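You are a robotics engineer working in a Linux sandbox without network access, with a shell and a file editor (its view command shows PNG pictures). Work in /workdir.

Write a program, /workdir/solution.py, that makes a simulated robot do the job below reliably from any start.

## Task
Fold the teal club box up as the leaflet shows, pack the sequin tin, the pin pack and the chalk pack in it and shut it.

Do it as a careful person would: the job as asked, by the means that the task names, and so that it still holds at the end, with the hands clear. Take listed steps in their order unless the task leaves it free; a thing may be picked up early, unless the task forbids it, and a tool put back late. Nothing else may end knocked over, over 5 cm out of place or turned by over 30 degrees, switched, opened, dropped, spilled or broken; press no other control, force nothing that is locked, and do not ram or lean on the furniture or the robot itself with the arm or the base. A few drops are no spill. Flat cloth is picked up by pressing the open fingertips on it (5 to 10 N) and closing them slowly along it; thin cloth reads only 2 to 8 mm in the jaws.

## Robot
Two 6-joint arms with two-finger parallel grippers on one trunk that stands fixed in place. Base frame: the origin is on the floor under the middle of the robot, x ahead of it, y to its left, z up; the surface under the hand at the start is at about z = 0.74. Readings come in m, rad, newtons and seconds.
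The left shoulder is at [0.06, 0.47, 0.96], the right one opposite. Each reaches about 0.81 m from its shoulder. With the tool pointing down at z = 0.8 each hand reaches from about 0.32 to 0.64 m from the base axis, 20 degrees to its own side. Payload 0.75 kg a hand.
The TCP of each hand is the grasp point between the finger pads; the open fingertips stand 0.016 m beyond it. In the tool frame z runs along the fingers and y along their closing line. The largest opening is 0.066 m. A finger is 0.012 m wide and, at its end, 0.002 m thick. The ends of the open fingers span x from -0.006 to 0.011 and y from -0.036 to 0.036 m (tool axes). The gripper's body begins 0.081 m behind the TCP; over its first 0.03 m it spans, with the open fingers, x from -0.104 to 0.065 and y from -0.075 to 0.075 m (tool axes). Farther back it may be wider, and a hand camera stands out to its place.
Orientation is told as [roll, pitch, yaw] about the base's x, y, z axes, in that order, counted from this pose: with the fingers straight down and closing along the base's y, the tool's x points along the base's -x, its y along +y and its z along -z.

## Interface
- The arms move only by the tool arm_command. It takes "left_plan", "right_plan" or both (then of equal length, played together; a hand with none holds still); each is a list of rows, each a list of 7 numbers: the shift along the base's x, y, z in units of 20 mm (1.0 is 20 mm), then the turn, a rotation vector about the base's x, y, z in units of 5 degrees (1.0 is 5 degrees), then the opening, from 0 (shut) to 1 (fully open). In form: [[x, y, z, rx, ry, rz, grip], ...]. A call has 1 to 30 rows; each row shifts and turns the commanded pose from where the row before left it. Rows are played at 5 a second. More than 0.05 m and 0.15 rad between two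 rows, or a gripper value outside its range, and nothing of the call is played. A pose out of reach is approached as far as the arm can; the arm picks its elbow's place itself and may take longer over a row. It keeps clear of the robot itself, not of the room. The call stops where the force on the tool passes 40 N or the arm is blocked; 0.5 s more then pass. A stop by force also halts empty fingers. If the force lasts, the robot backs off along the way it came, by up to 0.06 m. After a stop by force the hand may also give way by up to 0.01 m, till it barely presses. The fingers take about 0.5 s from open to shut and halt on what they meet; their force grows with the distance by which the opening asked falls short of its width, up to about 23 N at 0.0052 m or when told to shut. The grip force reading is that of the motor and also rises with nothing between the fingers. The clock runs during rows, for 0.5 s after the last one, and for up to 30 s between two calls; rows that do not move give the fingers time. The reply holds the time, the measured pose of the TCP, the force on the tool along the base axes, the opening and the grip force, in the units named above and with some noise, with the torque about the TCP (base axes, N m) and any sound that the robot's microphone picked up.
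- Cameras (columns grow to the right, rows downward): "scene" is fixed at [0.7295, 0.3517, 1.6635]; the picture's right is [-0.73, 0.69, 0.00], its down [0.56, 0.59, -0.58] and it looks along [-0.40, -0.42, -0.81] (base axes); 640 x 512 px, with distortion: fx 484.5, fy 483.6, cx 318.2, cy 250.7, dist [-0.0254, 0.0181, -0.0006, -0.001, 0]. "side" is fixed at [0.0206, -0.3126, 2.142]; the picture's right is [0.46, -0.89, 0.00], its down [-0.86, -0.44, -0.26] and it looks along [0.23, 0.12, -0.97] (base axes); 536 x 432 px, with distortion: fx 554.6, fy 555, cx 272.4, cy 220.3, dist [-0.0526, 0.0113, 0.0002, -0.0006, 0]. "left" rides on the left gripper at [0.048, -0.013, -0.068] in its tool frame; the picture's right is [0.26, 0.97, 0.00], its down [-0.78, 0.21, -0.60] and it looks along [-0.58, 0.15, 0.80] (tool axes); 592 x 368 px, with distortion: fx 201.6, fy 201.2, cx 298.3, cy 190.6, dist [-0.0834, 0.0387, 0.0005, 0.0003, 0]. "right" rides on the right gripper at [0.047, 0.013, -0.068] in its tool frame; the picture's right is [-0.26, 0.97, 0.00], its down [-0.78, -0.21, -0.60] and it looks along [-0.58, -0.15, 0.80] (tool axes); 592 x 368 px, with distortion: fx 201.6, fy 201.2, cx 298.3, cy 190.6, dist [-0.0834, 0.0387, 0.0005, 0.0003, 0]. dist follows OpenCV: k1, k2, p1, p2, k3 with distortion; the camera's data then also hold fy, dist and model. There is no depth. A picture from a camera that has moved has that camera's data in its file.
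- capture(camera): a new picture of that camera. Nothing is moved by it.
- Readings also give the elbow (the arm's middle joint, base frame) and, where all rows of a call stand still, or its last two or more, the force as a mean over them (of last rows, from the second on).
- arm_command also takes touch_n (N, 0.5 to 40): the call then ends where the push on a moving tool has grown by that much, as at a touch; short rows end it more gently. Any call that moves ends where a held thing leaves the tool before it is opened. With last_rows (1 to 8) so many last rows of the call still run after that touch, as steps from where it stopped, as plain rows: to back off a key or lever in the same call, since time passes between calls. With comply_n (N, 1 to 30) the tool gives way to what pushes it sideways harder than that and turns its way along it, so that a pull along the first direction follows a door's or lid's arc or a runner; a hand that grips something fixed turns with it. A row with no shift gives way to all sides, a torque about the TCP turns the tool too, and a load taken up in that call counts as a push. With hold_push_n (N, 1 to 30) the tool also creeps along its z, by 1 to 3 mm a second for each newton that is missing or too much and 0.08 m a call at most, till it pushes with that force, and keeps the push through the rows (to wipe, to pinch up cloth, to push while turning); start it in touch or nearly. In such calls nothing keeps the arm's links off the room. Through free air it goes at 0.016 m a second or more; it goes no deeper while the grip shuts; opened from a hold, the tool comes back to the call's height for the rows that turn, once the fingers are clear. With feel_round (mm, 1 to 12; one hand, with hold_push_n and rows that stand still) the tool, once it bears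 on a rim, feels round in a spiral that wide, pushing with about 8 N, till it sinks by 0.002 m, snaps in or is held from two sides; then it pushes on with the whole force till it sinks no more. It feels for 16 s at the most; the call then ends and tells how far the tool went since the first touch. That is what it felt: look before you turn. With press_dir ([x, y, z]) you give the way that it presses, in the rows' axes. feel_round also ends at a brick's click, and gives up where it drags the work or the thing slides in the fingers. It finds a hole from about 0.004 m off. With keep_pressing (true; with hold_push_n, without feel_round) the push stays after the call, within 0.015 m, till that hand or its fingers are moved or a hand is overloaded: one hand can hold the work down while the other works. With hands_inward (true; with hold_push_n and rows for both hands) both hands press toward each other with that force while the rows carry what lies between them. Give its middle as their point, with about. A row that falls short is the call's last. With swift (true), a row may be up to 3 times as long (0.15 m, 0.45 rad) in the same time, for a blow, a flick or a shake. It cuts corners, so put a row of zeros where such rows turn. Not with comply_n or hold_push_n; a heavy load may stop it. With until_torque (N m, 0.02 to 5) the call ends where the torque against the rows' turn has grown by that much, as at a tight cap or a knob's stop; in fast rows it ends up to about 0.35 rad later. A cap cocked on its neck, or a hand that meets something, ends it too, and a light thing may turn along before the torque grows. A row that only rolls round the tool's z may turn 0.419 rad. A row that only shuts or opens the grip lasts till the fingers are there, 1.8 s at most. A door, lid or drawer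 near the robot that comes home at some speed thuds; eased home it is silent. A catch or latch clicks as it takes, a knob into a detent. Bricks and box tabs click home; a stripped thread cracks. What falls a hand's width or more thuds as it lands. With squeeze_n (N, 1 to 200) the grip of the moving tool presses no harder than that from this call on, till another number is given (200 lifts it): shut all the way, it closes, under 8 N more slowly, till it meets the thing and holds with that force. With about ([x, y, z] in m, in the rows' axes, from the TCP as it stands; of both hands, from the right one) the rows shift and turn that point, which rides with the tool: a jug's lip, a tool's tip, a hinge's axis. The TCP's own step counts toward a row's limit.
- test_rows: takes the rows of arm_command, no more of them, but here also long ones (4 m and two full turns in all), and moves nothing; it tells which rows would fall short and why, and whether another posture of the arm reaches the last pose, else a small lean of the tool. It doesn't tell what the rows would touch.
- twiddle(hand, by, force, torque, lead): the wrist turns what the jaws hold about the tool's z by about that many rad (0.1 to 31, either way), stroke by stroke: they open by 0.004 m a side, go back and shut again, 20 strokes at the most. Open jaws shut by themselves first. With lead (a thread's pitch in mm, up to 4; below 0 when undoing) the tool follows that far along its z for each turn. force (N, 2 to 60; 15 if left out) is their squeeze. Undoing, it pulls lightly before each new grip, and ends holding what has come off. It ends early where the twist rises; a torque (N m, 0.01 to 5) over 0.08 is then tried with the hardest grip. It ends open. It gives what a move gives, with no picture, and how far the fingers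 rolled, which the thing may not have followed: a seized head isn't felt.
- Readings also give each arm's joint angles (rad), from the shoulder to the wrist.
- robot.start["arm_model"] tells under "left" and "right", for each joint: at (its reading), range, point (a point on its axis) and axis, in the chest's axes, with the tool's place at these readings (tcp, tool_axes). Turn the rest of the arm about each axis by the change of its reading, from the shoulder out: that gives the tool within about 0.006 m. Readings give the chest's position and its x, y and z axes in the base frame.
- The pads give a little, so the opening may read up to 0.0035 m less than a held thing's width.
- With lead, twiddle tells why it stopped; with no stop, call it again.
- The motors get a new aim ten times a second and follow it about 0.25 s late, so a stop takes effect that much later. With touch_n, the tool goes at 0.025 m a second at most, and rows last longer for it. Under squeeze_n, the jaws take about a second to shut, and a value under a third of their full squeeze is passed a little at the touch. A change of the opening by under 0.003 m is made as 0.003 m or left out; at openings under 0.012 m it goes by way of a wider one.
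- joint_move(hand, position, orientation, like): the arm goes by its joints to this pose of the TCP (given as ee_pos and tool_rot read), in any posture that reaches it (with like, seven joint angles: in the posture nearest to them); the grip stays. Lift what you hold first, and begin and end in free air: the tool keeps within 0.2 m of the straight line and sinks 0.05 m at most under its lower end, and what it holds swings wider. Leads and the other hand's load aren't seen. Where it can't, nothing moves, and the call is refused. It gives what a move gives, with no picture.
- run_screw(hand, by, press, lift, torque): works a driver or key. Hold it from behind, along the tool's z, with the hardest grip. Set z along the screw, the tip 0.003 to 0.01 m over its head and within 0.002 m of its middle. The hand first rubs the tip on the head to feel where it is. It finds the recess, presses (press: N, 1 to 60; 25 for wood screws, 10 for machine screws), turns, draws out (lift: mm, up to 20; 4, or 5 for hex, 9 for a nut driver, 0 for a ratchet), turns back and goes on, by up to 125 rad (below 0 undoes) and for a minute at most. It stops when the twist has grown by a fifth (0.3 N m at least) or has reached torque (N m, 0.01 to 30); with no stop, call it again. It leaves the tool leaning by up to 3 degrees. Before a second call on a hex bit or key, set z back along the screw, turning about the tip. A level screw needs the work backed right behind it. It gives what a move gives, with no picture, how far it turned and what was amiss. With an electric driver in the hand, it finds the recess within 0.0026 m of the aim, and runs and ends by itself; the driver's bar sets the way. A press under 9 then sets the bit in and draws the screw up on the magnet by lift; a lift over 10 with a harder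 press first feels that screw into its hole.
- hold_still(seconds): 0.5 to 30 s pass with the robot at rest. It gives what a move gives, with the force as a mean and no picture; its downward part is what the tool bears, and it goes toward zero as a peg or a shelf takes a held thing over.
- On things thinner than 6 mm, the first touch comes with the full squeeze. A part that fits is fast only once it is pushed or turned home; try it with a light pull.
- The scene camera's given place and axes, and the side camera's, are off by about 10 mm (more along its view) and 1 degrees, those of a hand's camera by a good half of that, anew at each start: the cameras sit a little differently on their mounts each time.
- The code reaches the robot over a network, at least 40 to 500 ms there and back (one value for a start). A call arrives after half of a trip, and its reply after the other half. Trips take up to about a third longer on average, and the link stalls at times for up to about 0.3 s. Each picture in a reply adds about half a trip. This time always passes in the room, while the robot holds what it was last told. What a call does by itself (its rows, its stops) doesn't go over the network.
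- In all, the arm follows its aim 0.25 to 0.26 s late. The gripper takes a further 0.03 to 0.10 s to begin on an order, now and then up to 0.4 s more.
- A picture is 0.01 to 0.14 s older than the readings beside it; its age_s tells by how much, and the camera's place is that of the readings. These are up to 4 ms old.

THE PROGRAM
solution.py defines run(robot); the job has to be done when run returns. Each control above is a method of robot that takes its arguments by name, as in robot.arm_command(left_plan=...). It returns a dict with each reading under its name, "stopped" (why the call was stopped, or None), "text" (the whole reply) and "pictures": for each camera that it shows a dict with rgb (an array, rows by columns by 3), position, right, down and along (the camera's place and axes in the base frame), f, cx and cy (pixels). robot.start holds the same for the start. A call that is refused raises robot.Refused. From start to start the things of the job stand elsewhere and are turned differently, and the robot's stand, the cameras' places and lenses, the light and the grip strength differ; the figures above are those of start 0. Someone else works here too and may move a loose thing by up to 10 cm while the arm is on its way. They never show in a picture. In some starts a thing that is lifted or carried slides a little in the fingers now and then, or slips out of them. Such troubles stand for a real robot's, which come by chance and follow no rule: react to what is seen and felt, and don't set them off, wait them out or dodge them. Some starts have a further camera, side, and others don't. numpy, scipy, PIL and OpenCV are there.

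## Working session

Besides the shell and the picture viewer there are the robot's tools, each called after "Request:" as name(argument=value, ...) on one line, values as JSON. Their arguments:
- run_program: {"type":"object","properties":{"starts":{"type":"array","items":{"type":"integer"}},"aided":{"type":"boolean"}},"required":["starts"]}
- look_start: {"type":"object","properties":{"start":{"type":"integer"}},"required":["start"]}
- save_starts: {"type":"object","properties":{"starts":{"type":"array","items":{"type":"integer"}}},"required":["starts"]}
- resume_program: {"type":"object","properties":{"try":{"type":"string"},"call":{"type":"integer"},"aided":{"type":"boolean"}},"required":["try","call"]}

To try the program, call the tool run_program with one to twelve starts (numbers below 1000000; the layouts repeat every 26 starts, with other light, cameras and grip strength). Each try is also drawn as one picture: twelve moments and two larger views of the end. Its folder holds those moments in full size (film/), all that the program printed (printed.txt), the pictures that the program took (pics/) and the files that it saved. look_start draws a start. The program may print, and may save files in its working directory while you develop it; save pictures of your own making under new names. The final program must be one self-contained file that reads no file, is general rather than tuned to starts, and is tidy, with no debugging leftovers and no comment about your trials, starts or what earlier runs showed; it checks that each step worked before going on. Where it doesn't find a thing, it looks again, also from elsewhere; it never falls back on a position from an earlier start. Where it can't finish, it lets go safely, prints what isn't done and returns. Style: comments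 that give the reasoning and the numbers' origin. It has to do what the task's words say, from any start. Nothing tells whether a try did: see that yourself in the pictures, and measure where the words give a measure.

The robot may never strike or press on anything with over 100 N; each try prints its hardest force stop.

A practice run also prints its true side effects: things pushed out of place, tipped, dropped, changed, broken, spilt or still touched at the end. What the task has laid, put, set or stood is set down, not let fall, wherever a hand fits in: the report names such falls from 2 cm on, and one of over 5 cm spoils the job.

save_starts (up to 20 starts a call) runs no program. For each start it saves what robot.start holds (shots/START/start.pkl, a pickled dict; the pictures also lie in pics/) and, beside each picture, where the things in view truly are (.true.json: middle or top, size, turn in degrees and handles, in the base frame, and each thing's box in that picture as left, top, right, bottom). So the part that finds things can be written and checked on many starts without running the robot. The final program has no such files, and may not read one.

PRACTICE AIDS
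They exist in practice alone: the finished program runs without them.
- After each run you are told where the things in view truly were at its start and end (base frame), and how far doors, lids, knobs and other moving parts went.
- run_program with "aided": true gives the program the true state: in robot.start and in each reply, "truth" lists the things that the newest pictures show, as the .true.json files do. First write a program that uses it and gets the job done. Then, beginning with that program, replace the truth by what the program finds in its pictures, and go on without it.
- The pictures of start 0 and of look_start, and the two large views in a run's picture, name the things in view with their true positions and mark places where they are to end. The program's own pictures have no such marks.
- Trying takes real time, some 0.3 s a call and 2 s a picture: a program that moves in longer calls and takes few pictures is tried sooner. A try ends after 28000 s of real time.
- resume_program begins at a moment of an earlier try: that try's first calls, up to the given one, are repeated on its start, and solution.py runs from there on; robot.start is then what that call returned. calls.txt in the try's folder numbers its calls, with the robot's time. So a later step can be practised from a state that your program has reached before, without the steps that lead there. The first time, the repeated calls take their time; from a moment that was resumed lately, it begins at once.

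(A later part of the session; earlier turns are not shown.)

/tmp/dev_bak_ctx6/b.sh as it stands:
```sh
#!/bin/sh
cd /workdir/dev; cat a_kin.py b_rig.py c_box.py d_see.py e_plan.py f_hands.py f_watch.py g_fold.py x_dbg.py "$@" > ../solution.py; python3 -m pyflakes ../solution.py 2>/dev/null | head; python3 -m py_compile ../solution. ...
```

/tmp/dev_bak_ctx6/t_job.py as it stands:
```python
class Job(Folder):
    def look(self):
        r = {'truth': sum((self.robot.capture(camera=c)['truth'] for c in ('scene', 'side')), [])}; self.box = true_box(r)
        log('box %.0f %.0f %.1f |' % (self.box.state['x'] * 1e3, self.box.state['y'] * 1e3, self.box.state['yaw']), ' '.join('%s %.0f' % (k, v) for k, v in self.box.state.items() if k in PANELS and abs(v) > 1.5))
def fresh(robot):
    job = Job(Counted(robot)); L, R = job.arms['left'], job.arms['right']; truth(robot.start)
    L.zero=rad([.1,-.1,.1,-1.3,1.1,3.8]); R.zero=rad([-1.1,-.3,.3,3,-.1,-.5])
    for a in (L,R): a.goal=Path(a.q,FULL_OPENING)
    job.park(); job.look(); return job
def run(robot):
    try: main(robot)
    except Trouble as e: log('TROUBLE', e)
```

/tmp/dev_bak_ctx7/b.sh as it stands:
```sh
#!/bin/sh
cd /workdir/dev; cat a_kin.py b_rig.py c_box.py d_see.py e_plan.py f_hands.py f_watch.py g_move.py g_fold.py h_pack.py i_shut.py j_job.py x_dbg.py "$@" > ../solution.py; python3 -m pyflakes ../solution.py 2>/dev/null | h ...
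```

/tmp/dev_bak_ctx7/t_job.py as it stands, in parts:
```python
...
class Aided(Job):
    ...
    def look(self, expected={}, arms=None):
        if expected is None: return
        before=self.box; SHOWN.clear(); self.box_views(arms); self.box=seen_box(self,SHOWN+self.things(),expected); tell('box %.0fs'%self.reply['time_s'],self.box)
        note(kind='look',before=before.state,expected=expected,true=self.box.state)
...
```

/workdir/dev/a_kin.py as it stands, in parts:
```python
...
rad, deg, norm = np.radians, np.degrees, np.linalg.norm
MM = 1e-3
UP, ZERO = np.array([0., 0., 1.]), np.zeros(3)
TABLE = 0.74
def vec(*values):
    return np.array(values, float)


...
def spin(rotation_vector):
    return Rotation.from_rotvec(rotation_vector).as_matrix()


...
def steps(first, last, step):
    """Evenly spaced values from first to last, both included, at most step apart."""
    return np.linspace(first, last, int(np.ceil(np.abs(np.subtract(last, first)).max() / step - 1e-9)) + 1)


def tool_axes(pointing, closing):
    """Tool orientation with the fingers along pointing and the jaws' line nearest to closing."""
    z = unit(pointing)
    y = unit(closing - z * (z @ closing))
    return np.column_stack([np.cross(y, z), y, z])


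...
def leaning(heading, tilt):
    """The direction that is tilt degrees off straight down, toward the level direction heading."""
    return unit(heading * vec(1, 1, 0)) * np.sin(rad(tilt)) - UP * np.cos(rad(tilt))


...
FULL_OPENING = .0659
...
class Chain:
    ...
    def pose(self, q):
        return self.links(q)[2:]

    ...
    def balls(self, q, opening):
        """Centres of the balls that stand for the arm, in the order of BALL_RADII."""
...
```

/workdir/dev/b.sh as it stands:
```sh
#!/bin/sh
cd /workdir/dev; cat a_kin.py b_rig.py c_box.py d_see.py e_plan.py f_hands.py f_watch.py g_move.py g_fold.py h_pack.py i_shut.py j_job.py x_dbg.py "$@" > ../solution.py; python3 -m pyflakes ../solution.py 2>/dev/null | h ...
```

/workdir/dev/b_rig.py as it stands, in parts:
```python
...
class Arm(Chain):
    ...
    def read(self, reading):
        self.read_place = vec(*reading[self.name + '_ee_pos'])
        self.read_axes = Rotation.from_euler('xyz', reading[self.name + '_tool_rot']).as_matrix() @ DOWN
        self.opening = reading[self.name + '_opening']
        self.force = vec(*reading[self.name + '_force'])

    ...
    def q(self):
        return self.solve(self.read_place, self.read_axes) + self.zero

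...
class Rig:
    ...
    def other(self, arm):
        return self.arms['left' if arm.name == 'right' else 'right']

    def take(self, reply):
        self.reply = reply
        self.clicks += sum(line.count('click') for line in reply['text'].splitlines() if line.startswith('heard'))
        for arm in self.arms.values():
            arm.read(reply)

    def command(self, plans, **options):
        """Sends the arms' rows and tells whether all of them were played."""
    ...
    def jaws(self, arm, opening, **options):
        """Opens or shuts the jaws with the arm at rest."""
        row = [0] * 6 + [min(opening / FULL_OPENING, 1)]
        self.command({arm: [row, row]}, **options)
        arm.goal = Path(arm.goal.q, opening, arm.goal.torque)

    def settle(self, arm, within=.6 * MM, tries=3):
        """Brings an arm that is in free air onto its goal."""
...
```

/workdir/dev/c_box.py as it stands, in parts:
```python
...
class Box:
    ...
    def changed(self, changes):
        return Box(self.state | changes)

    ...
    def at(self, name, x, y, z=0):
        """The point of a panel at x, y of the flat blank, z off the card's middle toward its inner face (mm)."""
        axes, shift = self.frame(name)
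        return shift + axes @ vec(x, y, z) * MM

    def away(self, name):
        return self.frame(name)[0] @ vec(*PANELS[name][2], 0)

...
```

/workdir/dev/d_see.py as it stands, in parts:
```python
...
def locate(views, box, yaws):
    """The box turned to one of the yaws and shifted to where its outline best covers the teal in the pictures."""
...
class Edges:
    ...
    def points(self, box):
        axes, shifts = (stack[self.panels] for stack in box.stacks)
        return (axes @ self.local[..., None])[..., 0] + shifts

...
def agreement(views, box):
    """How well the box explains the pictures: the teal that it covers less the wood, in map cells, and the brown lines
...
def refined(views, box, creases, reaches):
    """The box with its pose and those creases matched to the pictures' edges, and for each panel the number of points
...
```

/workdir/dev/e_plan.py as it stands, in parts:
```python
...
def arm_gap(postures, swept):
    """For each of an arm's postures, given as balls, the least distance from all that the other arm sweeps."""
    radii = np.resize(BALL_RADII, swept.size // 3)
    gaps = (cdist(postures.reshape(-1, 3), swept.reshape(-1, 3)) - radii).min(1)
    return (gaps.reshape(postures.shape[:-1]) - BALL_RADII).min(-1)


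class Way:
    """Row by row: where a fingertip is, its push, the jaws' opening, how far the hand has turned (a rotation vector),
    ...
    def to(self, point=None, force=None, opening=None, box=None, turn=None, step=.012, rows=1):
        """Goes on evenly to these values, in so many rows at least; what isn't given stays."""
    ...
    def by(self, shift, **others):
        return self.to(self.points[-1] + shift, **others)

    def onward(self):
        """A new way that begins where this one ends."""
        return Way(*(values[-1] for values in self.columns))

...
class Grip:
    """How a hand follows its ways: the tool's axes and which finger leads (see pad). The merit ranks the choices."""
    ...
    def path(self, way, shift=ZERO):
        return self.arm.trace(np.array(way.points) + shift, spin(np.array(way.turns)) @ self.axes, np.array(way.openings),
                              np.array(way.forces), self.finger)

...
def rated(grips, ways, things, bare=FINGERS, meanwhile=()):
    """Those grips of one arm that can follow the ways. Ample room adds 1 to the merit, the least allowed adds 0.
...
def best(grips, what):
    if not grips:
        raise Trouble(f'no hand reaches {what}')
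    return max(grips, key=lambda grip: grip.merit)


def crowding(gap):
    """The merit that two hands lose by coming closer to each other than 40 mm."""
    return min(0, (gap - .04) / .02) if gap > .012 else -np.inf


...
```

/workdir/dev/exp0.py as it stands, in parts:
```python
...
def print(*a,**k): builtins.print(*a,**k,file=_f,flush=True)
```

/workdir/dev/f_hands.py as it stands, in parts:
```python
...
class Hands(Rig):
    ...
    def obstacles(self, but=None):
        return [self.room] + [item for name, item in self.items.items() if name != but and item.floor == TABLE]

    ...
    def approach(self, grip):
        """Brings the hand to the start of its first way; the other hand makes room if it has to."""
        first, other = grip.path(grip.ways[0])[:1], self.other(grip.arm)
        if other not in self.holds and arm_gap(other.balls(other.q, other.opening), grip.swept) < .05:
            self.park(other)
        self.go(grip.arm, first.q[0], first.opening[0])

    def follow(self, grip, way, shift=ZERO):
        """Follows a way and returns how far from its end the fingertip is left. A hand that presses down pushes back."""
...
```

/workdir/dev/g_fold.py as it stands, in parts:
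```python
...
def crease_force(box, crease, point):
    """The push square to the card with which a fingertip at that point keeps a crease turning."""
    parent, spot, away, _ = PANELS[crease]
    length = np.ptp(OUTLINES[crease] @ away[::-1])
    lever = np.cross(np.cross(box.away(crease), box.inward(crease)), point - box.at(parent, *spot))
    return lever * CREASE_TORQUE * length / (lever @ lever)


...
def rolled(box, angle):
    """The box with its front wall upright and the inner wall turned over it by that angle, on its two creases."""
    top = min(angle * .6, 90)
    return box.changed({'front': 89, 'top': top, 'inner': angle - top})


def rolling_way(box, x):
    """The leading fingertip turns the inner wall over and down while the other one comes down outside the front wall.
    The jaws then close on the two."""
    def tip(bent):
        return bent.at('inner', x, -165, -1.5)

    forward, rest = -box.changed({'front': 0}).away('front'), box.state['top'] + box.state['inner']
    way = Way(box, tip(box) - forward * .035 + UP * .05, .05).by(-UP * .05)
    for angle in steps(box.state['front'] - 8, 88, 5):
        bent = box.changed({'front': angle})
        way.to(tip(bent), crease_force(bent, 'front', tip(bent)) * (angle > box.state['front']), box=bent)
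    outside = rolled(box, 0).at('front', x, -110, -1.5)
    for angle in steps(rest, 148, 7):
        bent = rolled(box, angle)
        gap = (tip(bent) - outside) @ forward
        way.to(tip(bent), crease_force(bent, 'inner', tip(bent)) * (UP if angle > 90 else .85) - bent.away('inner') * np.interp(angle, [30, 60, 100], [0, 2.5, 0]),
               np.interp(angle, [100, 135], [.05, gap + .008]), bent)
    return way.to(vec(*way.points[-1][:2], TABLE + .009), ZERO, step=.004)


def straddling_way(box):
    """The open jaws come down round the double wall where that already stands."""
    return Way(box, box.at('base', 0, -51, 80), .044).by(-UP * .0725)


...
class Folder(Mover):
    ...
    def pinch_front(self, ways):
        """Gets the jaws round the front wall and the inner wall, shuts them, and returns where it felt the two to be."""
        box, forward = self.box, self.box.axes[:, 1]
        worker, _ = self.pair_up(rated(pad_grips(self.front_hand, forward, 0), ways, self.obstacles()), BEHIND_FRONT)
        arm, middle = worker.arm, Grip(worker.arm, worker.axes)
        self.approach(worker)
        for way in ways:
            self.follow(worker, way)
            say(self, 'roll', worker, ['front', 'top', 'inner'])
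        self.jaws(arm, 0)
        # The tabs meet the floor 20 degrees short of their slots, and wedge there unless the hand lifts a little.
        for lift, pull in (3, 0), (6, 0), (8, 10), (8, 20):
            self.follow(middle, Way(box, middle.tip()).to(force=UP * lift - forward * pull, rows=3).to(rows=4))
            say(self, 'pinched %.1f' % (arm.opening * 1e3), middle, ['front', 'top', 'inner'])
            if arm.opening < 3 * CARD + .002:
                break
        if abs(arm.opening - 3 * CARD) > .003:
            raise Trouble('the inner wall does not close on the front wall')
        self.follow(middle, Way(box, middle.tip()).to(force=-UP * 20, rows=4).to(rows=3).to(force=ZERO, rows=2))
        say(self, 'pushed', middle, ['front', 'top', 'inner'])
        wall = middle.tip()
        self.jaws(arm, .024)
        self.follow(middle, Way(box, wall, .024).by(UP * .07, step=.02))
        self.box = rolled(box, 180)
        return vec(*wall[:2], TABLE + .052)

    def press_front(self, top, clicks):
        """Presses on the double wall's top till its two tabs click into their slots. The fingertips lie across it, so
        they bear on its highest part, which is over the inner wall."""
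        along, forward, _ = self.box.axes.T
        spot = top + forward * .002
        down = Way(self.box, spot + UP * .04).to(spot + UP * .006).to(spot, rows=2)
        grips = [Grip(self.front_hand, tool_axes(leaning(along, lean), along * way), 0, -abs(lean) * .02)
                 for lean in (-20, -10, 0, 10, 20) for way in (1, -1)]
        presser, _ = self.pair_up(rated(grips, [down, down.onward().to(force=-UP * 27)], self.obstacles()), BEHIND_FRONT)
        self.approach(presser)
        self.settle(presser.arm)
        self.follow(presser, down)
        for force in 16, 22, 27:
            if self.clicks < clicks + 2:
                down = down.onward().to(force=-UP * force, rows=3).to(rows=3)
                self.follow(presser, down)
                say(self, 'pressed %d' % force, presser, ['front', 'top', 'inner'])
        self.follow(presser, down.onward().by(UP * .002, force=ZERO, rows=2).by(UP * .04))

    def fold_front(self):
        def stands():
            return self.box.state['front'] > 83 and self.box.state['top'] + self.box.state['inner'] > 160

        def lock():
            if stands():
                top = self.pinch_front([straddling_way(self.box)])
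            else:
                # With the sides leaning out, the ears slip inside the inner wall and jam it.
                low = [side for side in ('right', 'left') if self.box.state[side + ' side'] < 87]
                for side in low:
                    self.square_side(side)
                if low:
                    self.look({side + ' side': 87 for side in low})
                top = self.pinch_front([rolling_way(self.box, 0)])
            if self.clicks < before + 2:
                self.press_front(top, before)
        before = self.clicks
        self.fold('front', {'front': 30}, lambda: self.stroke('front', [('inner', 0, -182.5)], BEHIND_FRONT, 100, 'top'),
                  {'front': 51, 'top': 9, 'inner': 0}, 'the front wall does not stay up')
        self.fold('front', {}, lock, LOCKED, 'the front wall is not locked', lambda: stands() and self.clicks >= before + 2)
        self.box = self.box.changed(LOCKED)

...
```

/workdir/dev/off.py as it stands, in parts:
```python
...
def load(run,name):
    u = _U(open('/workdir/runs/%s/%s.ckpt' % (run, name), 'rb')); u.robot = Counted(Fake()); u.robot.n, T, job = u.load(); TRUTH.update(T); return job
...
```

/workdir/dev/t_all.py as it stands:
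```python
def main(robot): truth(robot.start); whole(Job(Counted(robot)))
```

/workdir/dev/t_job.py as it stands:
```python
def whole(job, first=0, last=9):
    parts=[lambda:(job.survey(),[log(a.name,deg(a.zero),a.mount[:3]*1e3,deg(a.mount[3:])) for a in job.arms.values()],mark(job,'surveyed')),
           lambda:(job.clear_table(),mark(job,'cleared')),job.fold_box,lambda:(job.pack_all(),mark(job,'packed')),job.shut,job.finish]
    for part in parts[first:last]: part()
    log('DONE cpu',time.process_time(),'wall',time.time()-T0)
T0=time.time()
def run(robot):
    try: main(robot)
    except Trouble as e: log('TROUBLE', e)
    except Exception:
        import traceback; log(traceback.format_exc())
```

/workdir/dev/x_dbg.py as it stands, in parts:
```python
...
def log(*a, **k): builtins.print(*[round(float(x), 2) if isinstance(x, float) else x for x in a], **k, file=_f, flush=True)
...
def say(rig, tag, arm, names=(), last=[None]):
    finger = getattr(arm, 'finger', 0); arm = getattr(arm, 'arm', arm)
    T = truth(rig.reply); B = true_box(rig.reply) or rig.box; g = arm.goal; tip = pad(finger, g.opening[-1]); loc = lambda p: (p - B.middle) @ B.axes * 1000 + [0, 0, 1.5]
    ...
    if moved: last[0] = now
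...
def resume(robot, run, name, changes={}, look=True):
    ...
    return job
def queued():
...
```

```bash
cd /workdir/dev; cat > v13.py <<'E'
import pickle,sys
f=open('/workdir/runs/%s/views.pkl'%sys.argv[1],'rb'); lo,hi=map(float,sys.argv[2:4]); names=sys.argv[4:]
while True:
    try: r=pickle.load(f)
    except EOFError: break
    if r['kind']=='view' and lo<r['t']<hi:
        T={t['name'].replace('teal club box ',''):t for t in r['truth'] or []}
        print(r['n'],r['t'],r['camera'],[T[n]['now'] if n in T else None for n in names])
E
python3 v13.py 066_start110 740 792 "front wall" "wall top" "inner wall";python3 v13.py 066_start110 985 1015 "front wall" "wall top" "inner wall"; python3 v13.py 067_start119 1060 1100 "front wall" "wall top" "inner wall"; sed -n 307,322p ../runs/066_start110/calls.txt | tr '\n' ';'; grep -A4 "^pushed 754" ../runs/066_start110/out.txt | cut -c1-200
```

```text
268 763.7 left [52.9, 51.5, 63.0]
281 787.4 left [52.9, 48.9, 63.0]
283 789.8 right [52.9, 48.9, 63.0]
284 789.8 left [52.9, 48.9, 63.0]
285 789.8 right [52.9, 48.9, 63.0]
378 999.5 left [89.5, 79.3, 99.7]
377 1082.7 left [89.7, 72.4, 106.4]
307 753.9 s arm_command;308 755.1 s arm_command;309 756.4 s arm_command;310 758.5 s arm_command;311 761.3 s arm_command;312 763.7 s arm_command;313 763.7 s capture;314 766.3 s arm_command;315 770.1 s arm_command;316 770.8 s arm_command;317 771.6 s arm_command;318 772.4 s arm_command;319 773.9 s arm_command;320 775.7 s arm_command;321 777.5 s arm_command;322 779.3 s arm_command;pushed 754s r tip -6.3 -76.3 10.8 | miss 0.0 -0.0 -0.2 | F -1 -0 -1 | 90.0 70.8 109.3
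pair 10 324 1.24 right 1.0 0.35 37.91
confirm 0 91
hold 766s l tip -5.9 57.0 1.0 | miss -1.6 2.0 -2.0 | F 1 -1 18 | 
pressed 16 776s r tip -3.8 -72.0 51.5 | miss 2.7 2.7 -0.4 | F 3 3 13 | 54.9 52.3 69.3
```

```bash
cd /workdir/dev; cat > t_roll2.py <<'E'
def main(robot):
    job = resume(robot, '062_start110', 'ears', {'front': 89, 'top': 70, 'inner': 110, 'right side': 89, 'left side': 89}, False); self = job; box = job.box; N = ['front', 'top', 'inner']
    arm = job.front_hand; other = job.other(arm)
    def tell(tag, a=arm): say(self, tag + ' o%.1f' % (arm.opening * 1e3), a, N)
    tell('start'); tell('holder', other)
    self.jaws(arm, .024); tell('open')
    for k in range(4):
        self.command({arm: [[0, 0, .875, 0, 0, 0, .024 / FULL_OPENING]]}); tell('up')
    for k in range(3):
        self.command({other: [[0, 0, 1, 0, 0, 0, 0]]}); tell('holder up', other)
    self.take(self.robot.hold_still(seconds=10)); self.jaws(arm, .024); tell('wait')
E
./b.sh t_job.py t_roll2.py
```

```text
(no output)
```

Request:
resume_program(try="066_start110", call=307, aided=true)

```text
start 110: the program ran to its end; ended at 772 s after 10 calls; force stops 0; side effects: none; picture: runs/069_start110/film.png
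truly, at the start (base frame, m): teal club box middle [0.354, -0.23, 0.741], turned 9.0 degrees; sequin tin middle [0.244, -0.599, 0.75], turned -111.0 degrees; teal club box inside top [0.354, -0.229, 0.743], turned 9.0 degrees; pin pack middle [0.48, -0.476, 0.75], turned -53.0 degrees; chalk pack middle [0.343, 0.277, 0.749], turned -100.0 degrees; teal club box lid middle [0.321, -0.027, 0.741], turned to 0.0 degrees (shut 90.0, open 0.0); teal club box left lid wing middle [0.221, -0.04, 0.741], turned to 0.0 degrees (shut 90.0, open 0.0); teal club box lid flap middle [0.305, 0.068, 0.741], turned to 0.0 degrees (shut 90.0, open 0.0); teal club box back wall middle [0.337, -0.126, 0.741], turned to -0.0 degrees (shut 90.0, open 0.0); teal club box left back ear middle [0.228, -0.144, 0.741], turned to 0.0 degrees (shut 90.0, open 0.0); teal club box right lid wing middle [0.42, -0.007, 0.741], turned to 0.0 degrees (shut 90.0, open 0.0); teal club box right back ear middle [0.446, -0.109, 0.741], turned to 0.0 degrees (shut 90.0, open 0.0); teal club box left side middle [0.245, -0.248, 0.741], turned to 0.0 degrees (shut 90.0, open 0.0); teal club box right side middle [0.464, -0.212, 0.741], turned to 0.0 degrees (shut 90.0, open 0.0); teal club box inner wall middle [0.38, -0.388, 0.741], turned to 0.0 degrees (shut 90.0, open 0.0); teal club box wall top middle [0.376, -0.362, 0.741], turned to -0.0 degrees (shut 90.0, open 0.0)
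truly, at the end (base frame, m): teal club box middle [0.395, -0.05, 0.742], turned 1.0 degrees; sequin tin middle [0.244, -0.599, 0.75], turned -111.0 degrees; teal club box inside top [0.395, -0.049, 0.743], turned 1.0 degrees; pin pack middle [0.48, -0.476, 0.75], turned -53.0 degrees; chalk pack middle [0.361, 0.332, 0.749], turned -180.0 degrees; teal club box inner wall middle [0.396, -0.136, 0.791], turned to 63.4 degrees (shut 90.0, open 0.0); teal club box back wall middle [0.393, 0.055, 0.741], turned to -0.0 degrees (shut 90.0, open 0.0); teal club box wall top middle [0.396, -0.16, 0.783], turned to 51.4 degrees (shut 90.0, open 0.0); teal club box left back ear middle [0.332, 0.028, 0.767], turned to 88.3 degrees (shut 90.0, open 0.0); teal club box right back ear middle [0.454, 0.029, 0.766], turned to 89.9 degrees (shut 90.0, open 0.0); teal club box front wall middle [0.396, -0.146, 0.761], turned to 52.9 degrees (shut 90.0, open 0.0); teal club box right front ear middle [0.454, -0.13, 0.766], turned to 86.0 degrees (shut 90.0, open 0.0); teal club box left front ear middle [0.336, -0.132, 0.767], turned to 84.5 degrees (shut 90.0, open 0.0); teal club box left side middle [0.306, -0.051, 0.766], turned to 86.1 degrees (shut 90.0, open 0.0); teal club box right side middle [0.482, -0.049, 0.766], turned to 88.1 degrees (shut 90.0, open 0.0); teal club box lid middle [0.392, 0.156, 0.741], turned to 0.0 degrees (shut 90.0, open 0.0)
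truly, parts that move: teal club box lid turns from 90 (shut) to 0 (open) degrees: 0 at the start, 0 to 0 on the way, 0 at the end; teal club box left lid wing turns from 90 (shut) to 0 (open) degrees: 0 at the start, 0 to 0 on the way, 0 at the end; teal club box lid flap turns from 90 (shut) to 0 (open) degrees: 0 at the start, 0 to 0 on the way, 0 at the end; teal club box back wall turns from 90 (shut) to 0 (open) degrees: -0 at the start, -0 to -0 on the way, -0 at the end; teal club box left back ear turns from 90 (shut) to 0 (open) degrees: 0 at the start, 0 to 88.3 on the way, 88.3 at the end; teal club box right lid wing turns from 90 (shut) to 0 (open) degrees: 0 at the start, 0 to 0 on the way, 0 at the end; teal club box right back ear turns from 90 (shut) to 0 (open) degrees: 0 at the start, 0 to 89.9 on the way, 89.9 at the end; teal club box left side turns from 90 (shut) to 0 (open) degrees: 0 at the start, 0 to 88.4 on the way, 86.1 at the end
```

```bash
cd /workdir/runs; cat 069_start110/out.txt | cut -c1-200
```

```text
start o8.2 754s r tip -6.2 -76.5 10.7 | miss 0.0 0.0 0.0 | F -0 0 -1 | 90.0 70.8 109.3 | box 405.2 -64.6 0.6 0.0
holder o8.2 754s l tip -4.2 58.4 0.7 | miss 0.0 0.0 0.0 | F 0 2 20 | 90.0 70.8 109.3
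open o24.2 755s r tip -6.3 -76.8 10.7 | miss -0.1 -0.2 -0.0 | F -0 1 -0 | 89.8 69.7 108.6
up o24.2 756s r tip -9.2 -79.3 20.3 | miss -3.0 -2.7 9.7 | F -0 -0 -1 | 89.8 69.7 108.5
up o24.2 757s r tip -9.1 -79.0 38.5 | miss -2.9 -2.4 27.9 | F -0 -0 -1 | 89.8 69.7 108.5
up o24.2 757s r tip -9.2 -78.9 55.6 | miss -3.0 -2.4 45.0 | F -0 -0 -2 | 89.8 69.7 108.5
up o24.2 758s r tip -9.4 -78.8 72.7 | miss -3.2 -2.2 62.1 | F -0 -0 -1 | 89.8 69.7 108.5
holder up o24.2 759s l tip -4.8 58.8 1.0 | miss -5.1 7.3 0.3 | F 4 -5 7 | 89.8 69.7 108.4 | box 400.8 -57.8 0.7 0.0
holder up o24.2 760s l tip -5.6 60.2 1.6 | miss -11.3 15.5 0.9 | F 2 -3 -0 | 89.8 69.7 108.4 | box 395.2 -51.0 0.7 0.0
holder up o24.2 761s l tip -6.6 61.4 16.7 | miss -12.8 17.5 16.1 | F 2 -2 -2 | 53.4 51.4 63.4
wait o24.2 772s r tip 2.1 -92.0 76.6 | miss -1.7 -1.0 65.9 | F 0 0 -1 | 52.9 51.4 63.4
```

```bash
cd /workdir/dev; sed -n '/^class Edges/,/^def pattern/p' d_see.py; cat v3.py data.py
```

```text
class Edges:
    """Points on the box's rims that a view shows, each with the direction across the rim in the picture.
    Those of the outline have the table behind them; the others are cut rims in front of another panel."""

    def __init__(self, view, box):
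        self.view, self.panels, self.local = view, RIM_PANELS, RIMS[:, :3]
        axes = box.stacks[0][RIM_PANELS]
        points, out, normal = self.points(box), (axes @ RIMS[:, 3:6, None])[..., 0], axes[..., 2]
        rays = unit(points - view.place)
        across = unit(np.cross(np.cross(out, normal), rays))
        across *= np.where(np.sum(across * out, 1) > 0, 1, -1)[:, None]
        face, facing = np.sign(np.sum(across * normal, 1)) * CARD / 2, -np.sum(rays * out, 1) * RIMS[:, 6]
        near, far, within = box.depth(view.place, np.concatenate(
            [points + normal * face[:, None] + across * gap * MM for gap in (.6, 5, -6)])).reshape(3, -1)
        self.outline = np.isinf(near) & np.isinf(far)
        # The teal ends short of the outline where a brown cut face is turned to the camera.
        self.local = self.local + UP * (face * self.outline * np.where(facing > 0, -1, 1))[:, None]
        points = self.points(box)
        self.pixels = view.pixels(points)
        self.millimetre = view.pixels(points + across * MM) - self.pixels
        self.across = unit(self.millimetre)
        free = map_coordinates(view.free, self.pixels.T[::-1], order=0) > 0
        self.keep(free & (within < 9) & (self.outline | (facing > .4) & (np.minimum(near, far) > 1.02) & (far < 9)))

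    def points(self, box):
        axes, shifts = (stack[self.panels] for stack in box.stacks)
        return (axes @ self.local[..., None])[..., 0] + shifts

    def keep(self, which):
        for field in 'panels', 'local', 'outline', 'pixels', 'millimetre', 'across':
            setattr(self, field, getattr(self, field)[which])

    def profiles(self, layer, offsets):
        spots = self.pixels[:, None] + self.across[:, None] * offsets[:, None]
        return map_coordinates(layer, np.moveaxis(spots, -1, 0)[::-1], order=1, cval=np.nan)

    def snap(self, reach):
        """Moves each point onto the picture's edge within so many pixels and drops those that find none."""
        offsets = np.arange(-reach - 2, reach + 2.1, .5)
        teal, red, lines = (self.profiles(layer, offsets) for layer in (self.view.teal, self.view.redness, self.view.lines))
        step = (red[:, 6:-2] - red[:, 2:-6]) / (np.ptp(red, axis=1)[:, None] + 10) * (teal[:, :-8] > TEAL) * (teal[:, 8:] < .03)
        strength = np.nan_to_num(np.where(self.outline[:, None], step / .2, lines[:, 4:-4] / LINE))
        strength *= np.exp(-.5 * (offsets[4:-4] / reach) ** 2)
        first = strength.argmax(1)
        weights = np.where(self.outline[:, None], np.diff(red), lines[:, 1:] + lines[:, :-1])
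        weights = np.take_along_axis(np.nan_to_num(weights), first[:, None] + np.arange(1, 7), 1) ** 2 + 1e-9
        self.pixels = self.pixels + self.across * (offsets[first] + weights @ np.arange(.75, 3.5, .5) / weights.sum(1))[:, None]
        self.sought = self.panels
        self.keep(strength.max(1) > 1)
        return self

    def contradicted(self):
        """For each point of the outline, whether there is teal 6 mm outside it, or wood inside it for more than a rim's width."""
        outside, inside, deeper = (map_coordinates(self.view.evidence, (self.pixels + self.millimetre * gap).T[::-1], order=0)
                                   for gap in (6, -6, -12))
        return ((outside > 0) | (inside < 0) & (deeper < 0))[self.outline]

    def misses(self, box):
        return np.sum((self.view.pixels(self.points(box)) - self.pixels) * self.across, 1)


def adjusted(misses, first, doubt, tolerance, usual=None):
    """The values that best do away with the misses (pixels), none too far from the usual by the measure of its doubt.
    A miss of more than the tolerance counts less and less."""
    usual, values = first if usual is None else usual, np.array(first, float)
    for _ in range(4):
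        miss = misses(values)
        slopes = np.column_stack([(misses(values + nudge) - miss) * 1e3 for nudge in np.diag(doubt) * 1e-3])
        # Neighbouring points share their errors, so each counts as if it were good to 1.5 pixels only.
        weighted = slopes.T / (1 + (miss / tolerance) ** 2) / 1.5 ** 2
        values -= doubt * np.linalg.solve(weighted @ slopes + np.eye(len(doubt)), weighted @ miss + (values - usual) / doubt)
    return values


# The readings' errors (standard deviations): the six joints, then the place and the turn of the hand's camera.
ARM_DOUBT = np.r_[rad([.9, .4, .4, 2.6, 2, 2.6]), [.004] * 3, [rad(.5)] * 3]
POSE, POSE_DOUBT = ('x', 'y', 'yaw'), vec(.03, .03, 8)


def calibrate(views, box):
    """Finds both arms' errors and the flat blank's pose from many pictures of its outline."""
    arms, matches = list({view.carrier: 0 for view in views}), []

    def misses(values, matches):
        blank = box.changed(dict(zip(POSE, values)))
        for edges in matches:
            edges.view.correct(*values[3:].reshape(-1, 2, 6)[arms.index(edges.view.carrier)])
        return np.concatenate([edges.misses(blank) for edges in matches])

    usual, doubt = np.r_[box.pose, np.zeros(12 * len(arms))], np.r_[POSE_DOUBT, np.tile(ARM_DOUBT, len(arms))]
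    for view in views:
        # Each picture is first matched on its own, so that no wrong match can lead the others astray.
        values = np.r_[locate([view], box, box.pose[2] + steps(-12, 12, 3)).pose, usual[3:]]
        for reach in 16, 10, 6, 3:
            edges = Edges(view, box.changed(dict(zip(POSE, values)))).snap(reach)
            values = adjusted(lambda values: misses(values, [edges]), values, doubt, reach / 4, usual)
        close = np.sum(np.abs(misses(values, [edges])) < .7)
        log('view', view.carrier.name, len(edges.sought), len(edges.panels), close)
        if close > max(40, len(edges.sought) * .5):
            matches.append(edges)
    values = usual
    for tolerance in 8, 2:
        values = adjusted(lambda values: misses(values, matches), values, doubt, tolerance, usual)
    for reach in 4, 2.5:
        for view in views:
            view.correct(*values[3:].reshape(-1, 2, 6)[arms.index(view.carrier)])
        matches = [Edges(view, box.changed(dict(zip(POSE, values)))).snap(reach) for view in views]
        values = adjusted(lambda values: misses(values, matches), values, doubt, reach / 4, usual)
    good = [edges.view.carrier for edges in matches if np.sum(np.abs(misses(values, [edges])) < 1) > max(40, len(edges.sought) * .5)]
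    log('calibrated', [(len(e.sought), int(np.sum(np.abs(misses(values, [e])) < 1))) for e in matches], np.median(np.abs(misses(values, matches))))
    if min(map(good.count, arms)) < 5:
        return None
    for arm, (zero, mount) in zip(arms, values[3:].reshape(-1, 2, 6)):
        arm.goal, arm.zero, arm.mount = Path(arm.goal.q + zero - arm.zero, arm.goal.opening), zero, mount
    return box.changed(dict(zip(POSE, values)))


def agreement(views, box):
    """How well the box explains the pictures: the teal that it covers less the wood, in map cells, and the brown lines
    under its cut rims."""
    total = 0
    for view in views:
        edges = Edges(view, box)
        edges.keep(~edges.outline)
        lines = np.nan_to_num(edges.profiles(view.lines, vec(-1, 0, 1))).max(1)
        total += cv2.mean(view.flat_evidence * view.shadow(box.solids()))[0] * np.prod(MAP_SHAPE) + 12 * np.sum(np.minimum(lines / LINE / 2, 1) - .4)
    return total


def refined(views, box, creases, reaches):
    """The box with its pose and those creases matched to the pictures' edges, and for each panel the number of points
    that should be seen and of those that are."""
    keys = [*POSE, *creases]
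    values = usual = vec(*(box.state[key] for key in keys))
    doubt = np.r_[POSE_DOUBT, [5.] * len(creases)]

    def misses(values):
        trial = box.changed(dict(zip(keys, values)))
        return np.concatenate([edges.misses(trial) for edges in matches])

    for reach in reaches:
        matches = [Edges(view, box).snap(reach) for view in views]
        values = adjusted(misses, values, doubt, reach / 3, usual)
        box = box.changed(dict(zip(keys, values)))
    sought, found = (np.concatenate([getattr(edges, field) for edges in matches]) for field in ('sought', 'panels'))
    return box, *(np.bincount(panels, minlength=len(PANELS)) for panels in (sought, found[np.abs(misses(values)) < 1.5]))


def recognise(views, box, expected, turn=12):
    """Finds the box anew, and tells which share of its rims is where it should be. Every angle is tried for the creases
    that were worked on and for those whose panels don't match; the others are only refined, or left lying flat."""
    guesses = box, box.changed(expected)
    box = max((locate(views, guess, box.pose[2] + steps(-turn, turn, 3)) for guess in guesses[:1 + bool(expected)]),
              key=lambda guess: agreement(views, guess))
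    loose = [*expected]
    for _ in range(3):
        box, *_ = refined(views, box, [], (6, 4))
        for crease in sorted(loose, key=list(PANELS).index):
            def merit(angle):
                off = min(abs(angle - guess.state[crease]) for guess in guesses)
                return agreement(views, box.changed({crease: angle})) - min(off, 20) - off / 10
            box = box.changed({crease: max([box.state[crease], *steps(*RANGES[crease], 4)], key=merit)})
        box, sought, found = refined(views, box, [name for name in PANELS if box.state[name]], (5, 3, 2.5))
        box = box.changed({name: np.clip(box.state[name], *RANGES[name]) * (abs(box.state[name]) > 3) for name in PANELS})
        poor = [name for name, lacking in zip(PANELS, found < sought * .6 - 5) if lacking]
        loose = {name for panel in poor for name in (panel, PANELS[panel][0])} - {'base', None}
        log('fit', found.sum(), sought.sum(), {n: (f, s) for n, f, s in zip(PANELS, found.tolist(), sought.tolist()) if n in poor})
        if not loose:
            break
    return box, found.sum() / max(sought.sum(), 100)


# Each item's top has a white label in a coloured frame. Measured from pictures: the sizes of both (mm), the frame's
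# range of hue (degrees, counted on past 360), and its least saturation as a multiple of the wood's.
LOOKS = {'sequin tin': ((35, 26), (30, 13), (240, 318), .38), 'pin pack': ((62, 42), (53, 21), (35, 66), 1.38),
         'chalk pack': ((70, 36), (59, 20), (318, 376), .38)}
REACHABLE = (MAP_POINTS[..., 0] < .66) & (MAP_POINTS[..., 1] < .56)


def square(half, cell):
    """The x, y of a square grid's points."""
    return np.moveaxis(np.mgrid[-half:half + 1, -half:half + 1], 0, -1) * cell


def pattern(name, yaw, cell):
exec(open('/workdir/dev/data.py').read())
def short(k): return ''.join(w[0] for w in k.split()) if ' ' in k else k
LOG=[]
def log(*a): LOG.append(a)
def views_of(vs):
    out=[]
    for x in vs:
        v=view_of(x); out.append(v)
        for n,(pose,floor) in x['items'].items(): v.ignore(Item(n,pose,floor).corners())
    return out
if __name__=='__main__':
  run=sys.argv[1]; E=list(events(run,['look'])); tiles=[]
  for i in map(int,sys.argv[2:]) if sys.argv[2:] else range(len(E)):
    r,vs=E[i]; V=views_of(vs); t=time.process_time(); LOG.clear()
    b,q=recognise(V,Box(r['before']),r['expected']); T=Box(r['true']); d=T.change_to(b.pose)
    print(i,'%.1fs q%.2f'%(time.process_time()-t,q),'%.1f %.1f %.1f'%(d[0]*1e3,d[1]*1e3,d[2]),' '.join('%s %.0f/%.0f'%(short(k),b.state[k],T.state[k]) for k in PANELS if abs(b.state[k]-T.state[k])>2.5),len(LOG),{short(k):v for k,v in LOG[-1][-1].items()} or '')
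    tiles+=[draw(v,b,scale=1.6)[:420] for v in V]
  if sys.argv[2:]: sheet(tiles,2)
exec(open('/workdir/dev/off.py').read())
def records(run):
    out=[]
    with open('/workdir/runs/%s/views.pkl'%run,'rb') as f:
        while True:
            try: out.append(pickle.load(f))
            except EOFError: return out
def arms_of(r):
    A={}
    for n,d in r['arms'].items(): A[n]=Arm.__new__(Arm); vars(A[n]).update(d)
    return A
def view_of(r,A=None):
    A=A or arms_of(r); p=dict(r['picture']); p['rgb']=cv2.imdecode(p['rgb'],1); v=View(p,A.values(),A.get(r['camera'])); v.raw=p['rgb']; return v
def draw(v,box=None,items=(),scale=1,color=(255,0,0)):
    im=cv2.resize(v.raw,None,fx=scale,fy=scale,interpolation=cv2.INTER_CUBIC)
    if box:
        for e,c in (Edges(v,box),color),(Edges(v,box).snap(2.5),(0,0,255)):
            for p in e.pixels: cv2.circle(im,tuple(np.int32(((p+.5)*scale-.5)*16)),14,c,-1,cv2.LINE_AA,4)
    for it in items:
        for p in v.pixels(it.corners()): cv2.circle(im,tuple(np.int32(((p+.5)*scale-.5)*16)),16,(0,0,255),-1,cv2.LINE_AA,4)
    return im
def sheet(tiles,cols,name='/tmp/m.jpg'):
    tiles=list(tiles)+[tiles[0]*0]*(-len(tiles)%cols); cv2.imwrite(name,np.vstack([np.hstack(tiles[i:i+cols]) for i in range(0,len(tiles),cols)])[...,::-1],[1,90])
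def events(run,kinds):
    R=records(run)
    for i,r in enumerate(R):
        if r['kind'] in kinds: yield r,[x for x in R[i-(2 if r['kind'] in('look','search') else 1):i]]
```

```bash
cd /workdir/runs; grep -h "^box" 062_*/out.txt 061_*/out.txt| grep -o " q[0-9]*" | sort | uniq -c | awk '{printf "%s:%s ", $2,$1}'; echo; grep "^box" 062_*/out.txt | grep " q[0-7][0-9] " | sed 's/\/out.txt//; s/062_start//' | cut -c1-210
```

```text
q68:1 q71:2 q72:1 q73:2 q74:1 q75:2 q76:2 q77:3 q78:3 q79:3 q80:7 q81:5 q82:8 q83:3 q84:3 q85:6 q86:7 q87:11 q88:9 q89:7 q90:13 q91:12 q92:25 q93:15 q94:4 q95:5 q96:4 q97:11 q98:6 q99:1 
108:box c312 824s q68 403 92 179.8 (1 16 0.3) front 80/54 top 92/55 inner 98/53 rs 84/90 rfe 90/85 rbe 26/89 ls 90/87 lfe 71/85 lbe 6/88 lw 49/0
108:box c324 854s q73 393 62 180.9 (-3 5 0.7) front 62/52 top 79/54 inner 100/52 rfe 72/84 rbe 80/89 lfe 58/84 lbe 8/88 lw 24/0
108:box c339 896s q71 394 58 180.7 (-2 -0 0.4) front 52 top 79/54 inner 100/52 rfe 47/84 rbe 87 ls 85 lfe 52/84 lbe 88 lw 11/0
108:box c368 979s q78 402 61 178.6 (-0 0 -0.1) top 77/54 inner 101/42 rfe 51/85 lfe 54/85
108:box c381 1005s q74 401 63 179.5 (-1 -1 0.2) front 42 top 80/54 inner 101/52 rs 86 rfe 51/85 lfe 55/83 lw 7/0
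108:box c398 1055s q79 410 61 175.9 (-0 1 0.0) front 57/54 top 87/54 inner 103/42 rs 86 rfe 54/85 ls 88 lfe 55/85 lw 7/0
108:box c423 1113s q75 399 70 178.9 (-0 1 -0.1) front 46 top 84/54 inner 103/52 rs 85 rfe 50/85 lfe 56/83 lw 7/0
108:box c441 1170s q78 408 58 175.6 (-0 1 0.2) front 57/54 top 79/53 inner 103/42 rs 86 rfe 54/85 ls 88 lfe 55/85 lw 9/0
108:box c466 1227s q77 401 68 178.9 (-0 1 -0.2) front 44 top 75/54 inner 103/52 rs 85 rfe 53/85 lfe 92/82 lw 8/0
108:box c483 1278s q78 411 53 174.7 (0 0 -0.0) front 52/41 top 16/54 inner 74/42 rs 85 rfe 89/84 ls 87 lfe 88/81 lw 6/0
110:box c304 761s q76 404 -86 -0.8 (-3 -12 -0.5) front 74/53 top 80/53 inner 101/58 rs 89 rfe 90/86 rbe 3/90 rw 35/0 ls 85/89 lfe 90/84 lbe 29/88
110:box c318 805s q71 406 -73 1.8 (-3 1 0.4) front 29/45 top 94/52 inner 100/58 rfe 100/84 rbe 89 rw 20/0 ls 85 lfe 100/83 lbe 87
110:box c334 844s q79 410 -36 3.6 (-4 -0 0.2) front 56 top 94/46 inner 18/51 rs 85 rfe 88/84 rw 5/0 ls 84 lfe 88/83
116:box c579 1430s q79 397 -7 2.7 (-6 3 -0.1) back 32 lid 6 flap 48/56 lbe 88
119:box c680 1744s q76 402 -7 2.1 (3 -1 -0.5) rfe 80/90
119:box c705 1790s q72 402 -8 2.0 (3 -2 -0.6) rfe 80/90
123:box c512 1396s q75 400 4 -182.1 (-10 -19 -17.7) top 73/80 flap 59 rfe 83/90 lfe 82/90
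123:box c541 1455s q77 400 5 -182.2 (-6 7 1.1) top 74/80 rfe 81/90 lfe 82/90
123:box c570 1518s q77 400 5 -182.2 (-6 7 1.0) top 73/80 rfe 82/90 lfe 82/90
123:box c603 1581s q73 399 5 -181.9 (-7 7 1.3) top 74/80 rfe 80/90 lfe 82/90
```

```bash
cd /workdir/dev; python3 - <<'E'
s=open('d_see.py').read()
s=s.replace('''    guesses = box, box.changed(expected)
    box = max((locate(views, guess, box.pose[2] + steps(-turn, turn, 3)) for guess in guesses[:1 + bool(expected)]),
              key=lambda guess: agreement(views, guess))
    loose = [*expected]
    for _ in range(3):
        box, *_ = refined(views, box, [], (6, 4))
''','''    guesses = [box] + [box.changed(expected)] * bool(expected) + [box.changed(expected | SPRUNG)] * ('inner' in expected)
    box = max((locate(views, guess, box.pose[2] + steps(-turn, turn, 3)) for guess in guesses),
              key=lambda guess: agreement(views, guess))
    loose = [*expected]
    for attempt in range(3):
        box, *_ = refined(views, box, [], (6, 4))
        if attempt and 'inner' in loose:
            # The front wall's three creases make up for one another's errors, so they are tried together, too.
            box = max([box] + [box.changed({'front': front, 'top': share, 'inner': share})
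                               for front, share in product(range(0, 91, 10), range(0, 91, 10))], key=lambda guess: agreement(views, guess))
''')
s=s.replace('''def recognise(views''','''SPRUNG = {'front': 52, 'top': 52, 'inner': 54}      # the rolled front wall, where its tabs have not held it


def recognise(views''')
open('d_see.py','w').write(s)
E
./b.sh t_job.py t_all.py; cat off.py | head -8; (python3 v3.py 062_start108 > /tmp/a.txt &  python3 v3.py 062_start110 > /tmp/b.txt & python3 v3.py 066_start110 > /tmp/c.txt; wait); for f in a b c; do tail -n 11 /tmp/$f.txt | cut -c1-150; echo; done
```

```text
import os,sys,pickle
os.chdir('/workdir/dev')
src=''.join(open(f).read() for f in os.environ.get('PARTS','a_kin.py b_rig.py c_box.py d_see.py e_plan.py f_hands.py f_watch.py g_move.py g_fold.py h_pack.py i_shut.py j_job.py x_dbg.py t_job.py').split())
exec(src.replace("_f = open('out.txt', 'w')","_f = sys.stdout"))
class Fake:
    Refused=Exception
    def __init__(s,n=23): s.start=pickle.load(open('/workdir/shots/%d/start.pkl'%n,'rb'))
def load(run,name):
16 4.9s q0.71 -1.7 -0.0 0.4 front 52/50 top 79/54 inner 100/52 rfe 47/84 lfe 52/84 lw 11/0 3 {'top': (19, 48), 'rfe': (2, 20)}
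17 3.2s q0.80 -0.1 0.3 -0.0 front 50/53 top 71/54 inner 54/42 rfe 95/85 lfe 90/85 lw 7/0 1 
18 3.0s q0.78 -0.0 0.5 -0.1 top 77/54 inner 101/42 rfe 51/85 lfe 54/85 lbe 85/88 lw 5/0 3 {'lfe': (4, 22)}
19 4.2s q0.74 -1.4 -1.1 0.2 top 80/54 inner 101/52 rfe 51/85 lfe 55/83 lw 7/0 3 {'rfe': (5, 19), 'lfe': (6, 26)}
20 6.8s q0.78 -0.4 0.9 0.0 front 57/54 top 88/54 inner 64/42 rfe 54/85 rbe 86/89 lfe 55/85 lbe 84/88 lw 7/0 3 {'inner': (1, 15), 'lfe': (7, 23)}
21 0.3s q0.80 0.4 1.2 0.2 front 56/53 top 83/54 inner 103/42 rfe 54/85 rbe 86/89 lfe 54/85 lw 4/0 1 
22 3.5s q0.75 -0.2 0.6 -0.1 front 46/44 top 84/54 inner 103/52 rfe 50/85 rbe 86/89 lfe 56/83 lbe 84/88 lw 7/0 3 {'rfe': (6, 20), 'lfe': (4, 24)}
23 3.1s q0.78 -0.0 0.7 0.1 front 57/54 top 74/53 inner 53/42 rfe 90/85 lfe 54/85 lbe 85/88 lw 8/0 1 
24 0.3s q0.80 0.9 1.2 -0.0 front 56/53 top 73/53 inner 103/42 rfe 54/85 rbe 85/89 lfe 53/85 lw 5/0 1 
25 3.6s q0.77 -0.3 0.6 -0.2 top 75/54 inner 103/52 rfe 53/85 lfe 92/82 lbe 85/88 lw 8/0 3 {'rfe': (5, 19)}
26 3.4s q0.80 -0.2 0.1 0.1 front 46/41 top 48/54 inner 45/42 rfe 52/84 lfe 88/81 lw 7/0 1 

14 3.2s q0.84 -3.9 -0.0 0.0 front 55/53 inner 53/58 rfe 83/86 rbe 86/90 lfe 72/84 1 
15 3.8s q0.71 -3.3 1.1 0.4 front 29/45 top 94/52 inner 100/58 rfe 100/84 rw 20/0 lfe 100/83 3 {'front': (3, 19), 'top': (27, 56), 'lfe': (11, 28)}
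16 7.2s q0.79 -3.8 -0.1 0.2 front 56/53 top 94/46 inner 18/51 rfe 88/84 rbe 86/90 rw 5/0 lfe 88/83 lbe 85/88 3 {'inner': (25, 60)}
17 3.7s q0.88 -4.0 0.0 0.1 front 56/52 inner 47/51 rfe 88/84 lfe 76/84 3 
18 1.0s q0.88 -3.6 0.0 0.1 top 59/46 inner 34/51 lfe 76/84 1 
19 3.1s q0.89 -2.3 1.0 0.2 top 95/86 inner 62/91 rbe 87/90 1 
20 0.9s q0.86 -3.8 0.4 0.1 top 95/85 inner 77/91 1 
21 5.5s q0.80 -3.6 1.0 0.1 front 38/28 top 17/61 inner 87/48 back 0/3 lid 8/2 rfe 69/72 3 {'rfe': (1, 12)}
22 0.3s q0.82 -8.4 -22.3 -4.4 front 44/28 top 15/61 inner 83/48 rbe 86/89 1 
23 3.3s q0.89 -4.8 0.8 -0.2  2 
24 3.1s q0.81 -3.0 0.0 0.1 front 35/16 top 49/61 inner 54/48 rfe 74/71 rbe 86/89 lfe 85/81 1 

0 0.3s q0.89 -4.9 0.6 -0.1 front 54/50 top 7/9 inner 0/3 1 
1 0.7s q0.86 -4.5 0.8 -0.1 front 55/50 top 4/9 inner 0/3 1 
2 3.2s q0.84 -4.1 0.1 -0.1 top 55/49 inner 54/63 rfe 89/86 rbe 86/90 1 
3 1.7s q0.80 -4.3 -0.3 0.0 front 56/53 top 65/49 inner 101/63 rbe 85/90 rw 16/0 lfe 61/84 lbe 85/88 2 
4 3.3s q0.86 -4.0 -0.7 0.0 front 58/53 top 62/50 inner 36/55 rfe 88/85 rbe 85/90 rw 10/0 lfe 56/84 lbe 85/88 1 
5 0.3s q0.89 -4.4 0.1 0.2 top 60/50 inner 41/55 rfe 88/85 lfe 50/84 1 
6 0.7s q0.90 -4.6 -0.2 0.2 top 58/50 inner 42/55 rfe 88/85 lfe 47/84 lbe 86/88 1 
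7 3.3s q0.82 -3.4 1.2 0.3 front 45/41 top 49/56 inner 40/36 rfe 86/82 lfe 85/81 1 
8 0.3s q0.88 -3.7 0.5 0.0 front 44/41 inner 32/36 1 
9 1.1s q0.88 -4.3 0.4 -0.1 front 45/41 inner 29/36 1 
10 3.3s q0.81 -4.0 0.1 0.0 top 81/84 inner 98/95 rbe 86/90 1 
```

```bash
cd /workdir/dev; python3 - <<'E'
s=open('g_fold.py').read()
a=s.index('def rolling_way(box, x):'); b=s.index('def straddling_way')
s=s[:a]+'''def rolling_way(box):
    """The leading fingertip pushes the front wall upright and turns the inner wall over and down, while the other one
    comes down outside the front wall."""
    def tip(bent):
        return bent.at('inner', 0, -165, -1.5)

    along, forward, _ = box.axes.T
    rest, uprights = box.state['top'] + box.state['inner'], [box.changed({'front': a}) for a in steps(box.state['front'] - 8, 88, 5)]
    if rest < 45:
        way = Way(box, tip(box) - forward * .035 + UP * .05, .05).by(-UP * .05)
        for bent in uprights:
            way.to(tip(bent), crease_force(bent, 'front', tip(bent)) * (bent.state['front'] > box.state['front']), box=bent)
    else:
        # An inner wall that has been rolled before would curl up under that push. So the hand tilts, and the outer
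        # fingertip pushes on the front wall itself.
        def leading(bent, tilt):
            return bent.at('front', 0, -119, -1.5) + spin(along * rad(tilt)) @ forward * np.interp(tilt, [0, 42], [.036, .064])

        way, rest = Way(box, leading(box, 42) - forward * .022 + UP * .06, .064, turn=along * rad(42)).by(-UP * .06), 125
        for bent in uprights:
            way.to(leading(bent, 42), forward * 5 * (bent.state['front'] > box.state['front']), box=bent)
        for tilt in steps(42, 0, 6):
            way.to(leading(bent, tilt), forward * 3, np.interp(tilt, [0, 42], [.036, .064]), turn=along * rad(tilt))
    outside = rolled(box, 0).at('front', 0, -110, -1.5)
    for angle in steps(rest, 148, 7):
        bent = rolled(box, angle)
        force = crease_force(bent, 'inner', tip(bent)) * (UP if angle > 90 else .85)
        way.to(tip(bent), force - bent.away('inner') * np.interp(angle, [30, 60, 100], [0, 2.5, 0]),
               np.interp(angle, [105, 125], [.05, (tip(bent) - outside) @ forward + .004]), bent)
    return way.to(vec(*way.points[-1][:2], TABLE + .009), ZERO, step=.004)


'''+s[b:]
s=s.replace('rolling_way(self.box, 0)','rolling_way(self.box)')
a=s.index('    def press_front'); b=s.index('    def fold_front')
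s=s[:a]+'''    def press_front(self, top, clicks):
        """Presses on the double wall's top till the microphone has heard that many clicks. The fingertips lie across it if
        they can, so as to bear on its highest part, over the inner wall. The other hand stays where it is: till the tabs
        are in their slots, a jolt would make the wall spring open."""
        (along, forward, _), arm, holder = self.box.axes.T, self.front_hand, self.lid_hand
        spot = top + forward * .0025
        down = Way(self.box, spot + UP * .04).to(spot + UP * .006).to(spot, rows=2)
        grips = [Grip(arm, tool_axes(leaning(along, lean), along * way), 0, -abs(lean) * .02)
                 for lean in (-20, -10, 0, 10, 20) for way in (1, -1)] + [Grip(arm, arm.pose(arm.q)[1], 0, -2)]
        grips = rated(grips, [down, down.onward().to(force=-UP * 27)], self.obstacles())
        for grip in grips:
            grip.merit += crowding(arm_gap(holder.balls(holder.q, 0), grip.swept)) - .2 * norm(grip.path(down).q[0] - arm.q)
        presser = best(grips, 'the top of the front wall')
        log('presser', len(grips), presser.merit, presser.bias)
        self.approach(presser)
        self.settle(arm, 1.5 * MM)
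        self.follow(presser, down)
        for force in 16, 22, 27:
            if self.clicks < clicks:
                down = down.onward().to(force=-UP * force, rows=3).to(rows=3)
                self.follow(presser, down)
                say(self, 'pressed %d' % force, presser, ['front', 'top', 'inner'])
        self.follow(presser, down.onward().by(UP * .002, force=ZERO, rows=2).by(UP * .04))

'''+s[b:]
s=s.replace('''            if self.clicks < before + 2:
                self.press_front(top, before)
        before = self.clicks
''','''            if self.clicks < both_tabs:
                self.press_front(top, both_tabs)
        both_tabs = self.clicks + 2
''').replace('self.clicks >= before + 2','self.clicks >= both_tabs')
s=s.replace('''        self.follow(middle, Way(box, wall, .024).by(UP * .07, step=.02))
''','''        self.follow(middle, Way(box, wall, .024).by(UP * .07, step=.02))
        say(self, 'left', middle, ['front', 'top', 'inner'])
''')
open('g_fold.py','w').write(s)
E
cat > t_roll.py <<'E'
def main(robot):
    run, changes = queued()
    job = resume(robot, run, "ears", changes, False); job.look({'front': 50, 'top': 50, 'inner': 50}); job.square_side = lambda side: 0; job.fold_front(); log('DONE', job.clicks)
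E
./b.sh t_job.py t_roll.py; C="{'front':51,'top':50,'inner':50,'right side':88,'left side':88,'y':-.064}"
printf "%s\n" "'062_start110',$C" > queue.txt; grep -n " 789\.[0-9] s" ../runs/066_start110/calls.txt
```

```text
327:327 789.8 s arm_command
328:328 789.8 s capture
329:329 789.9 s capture
```

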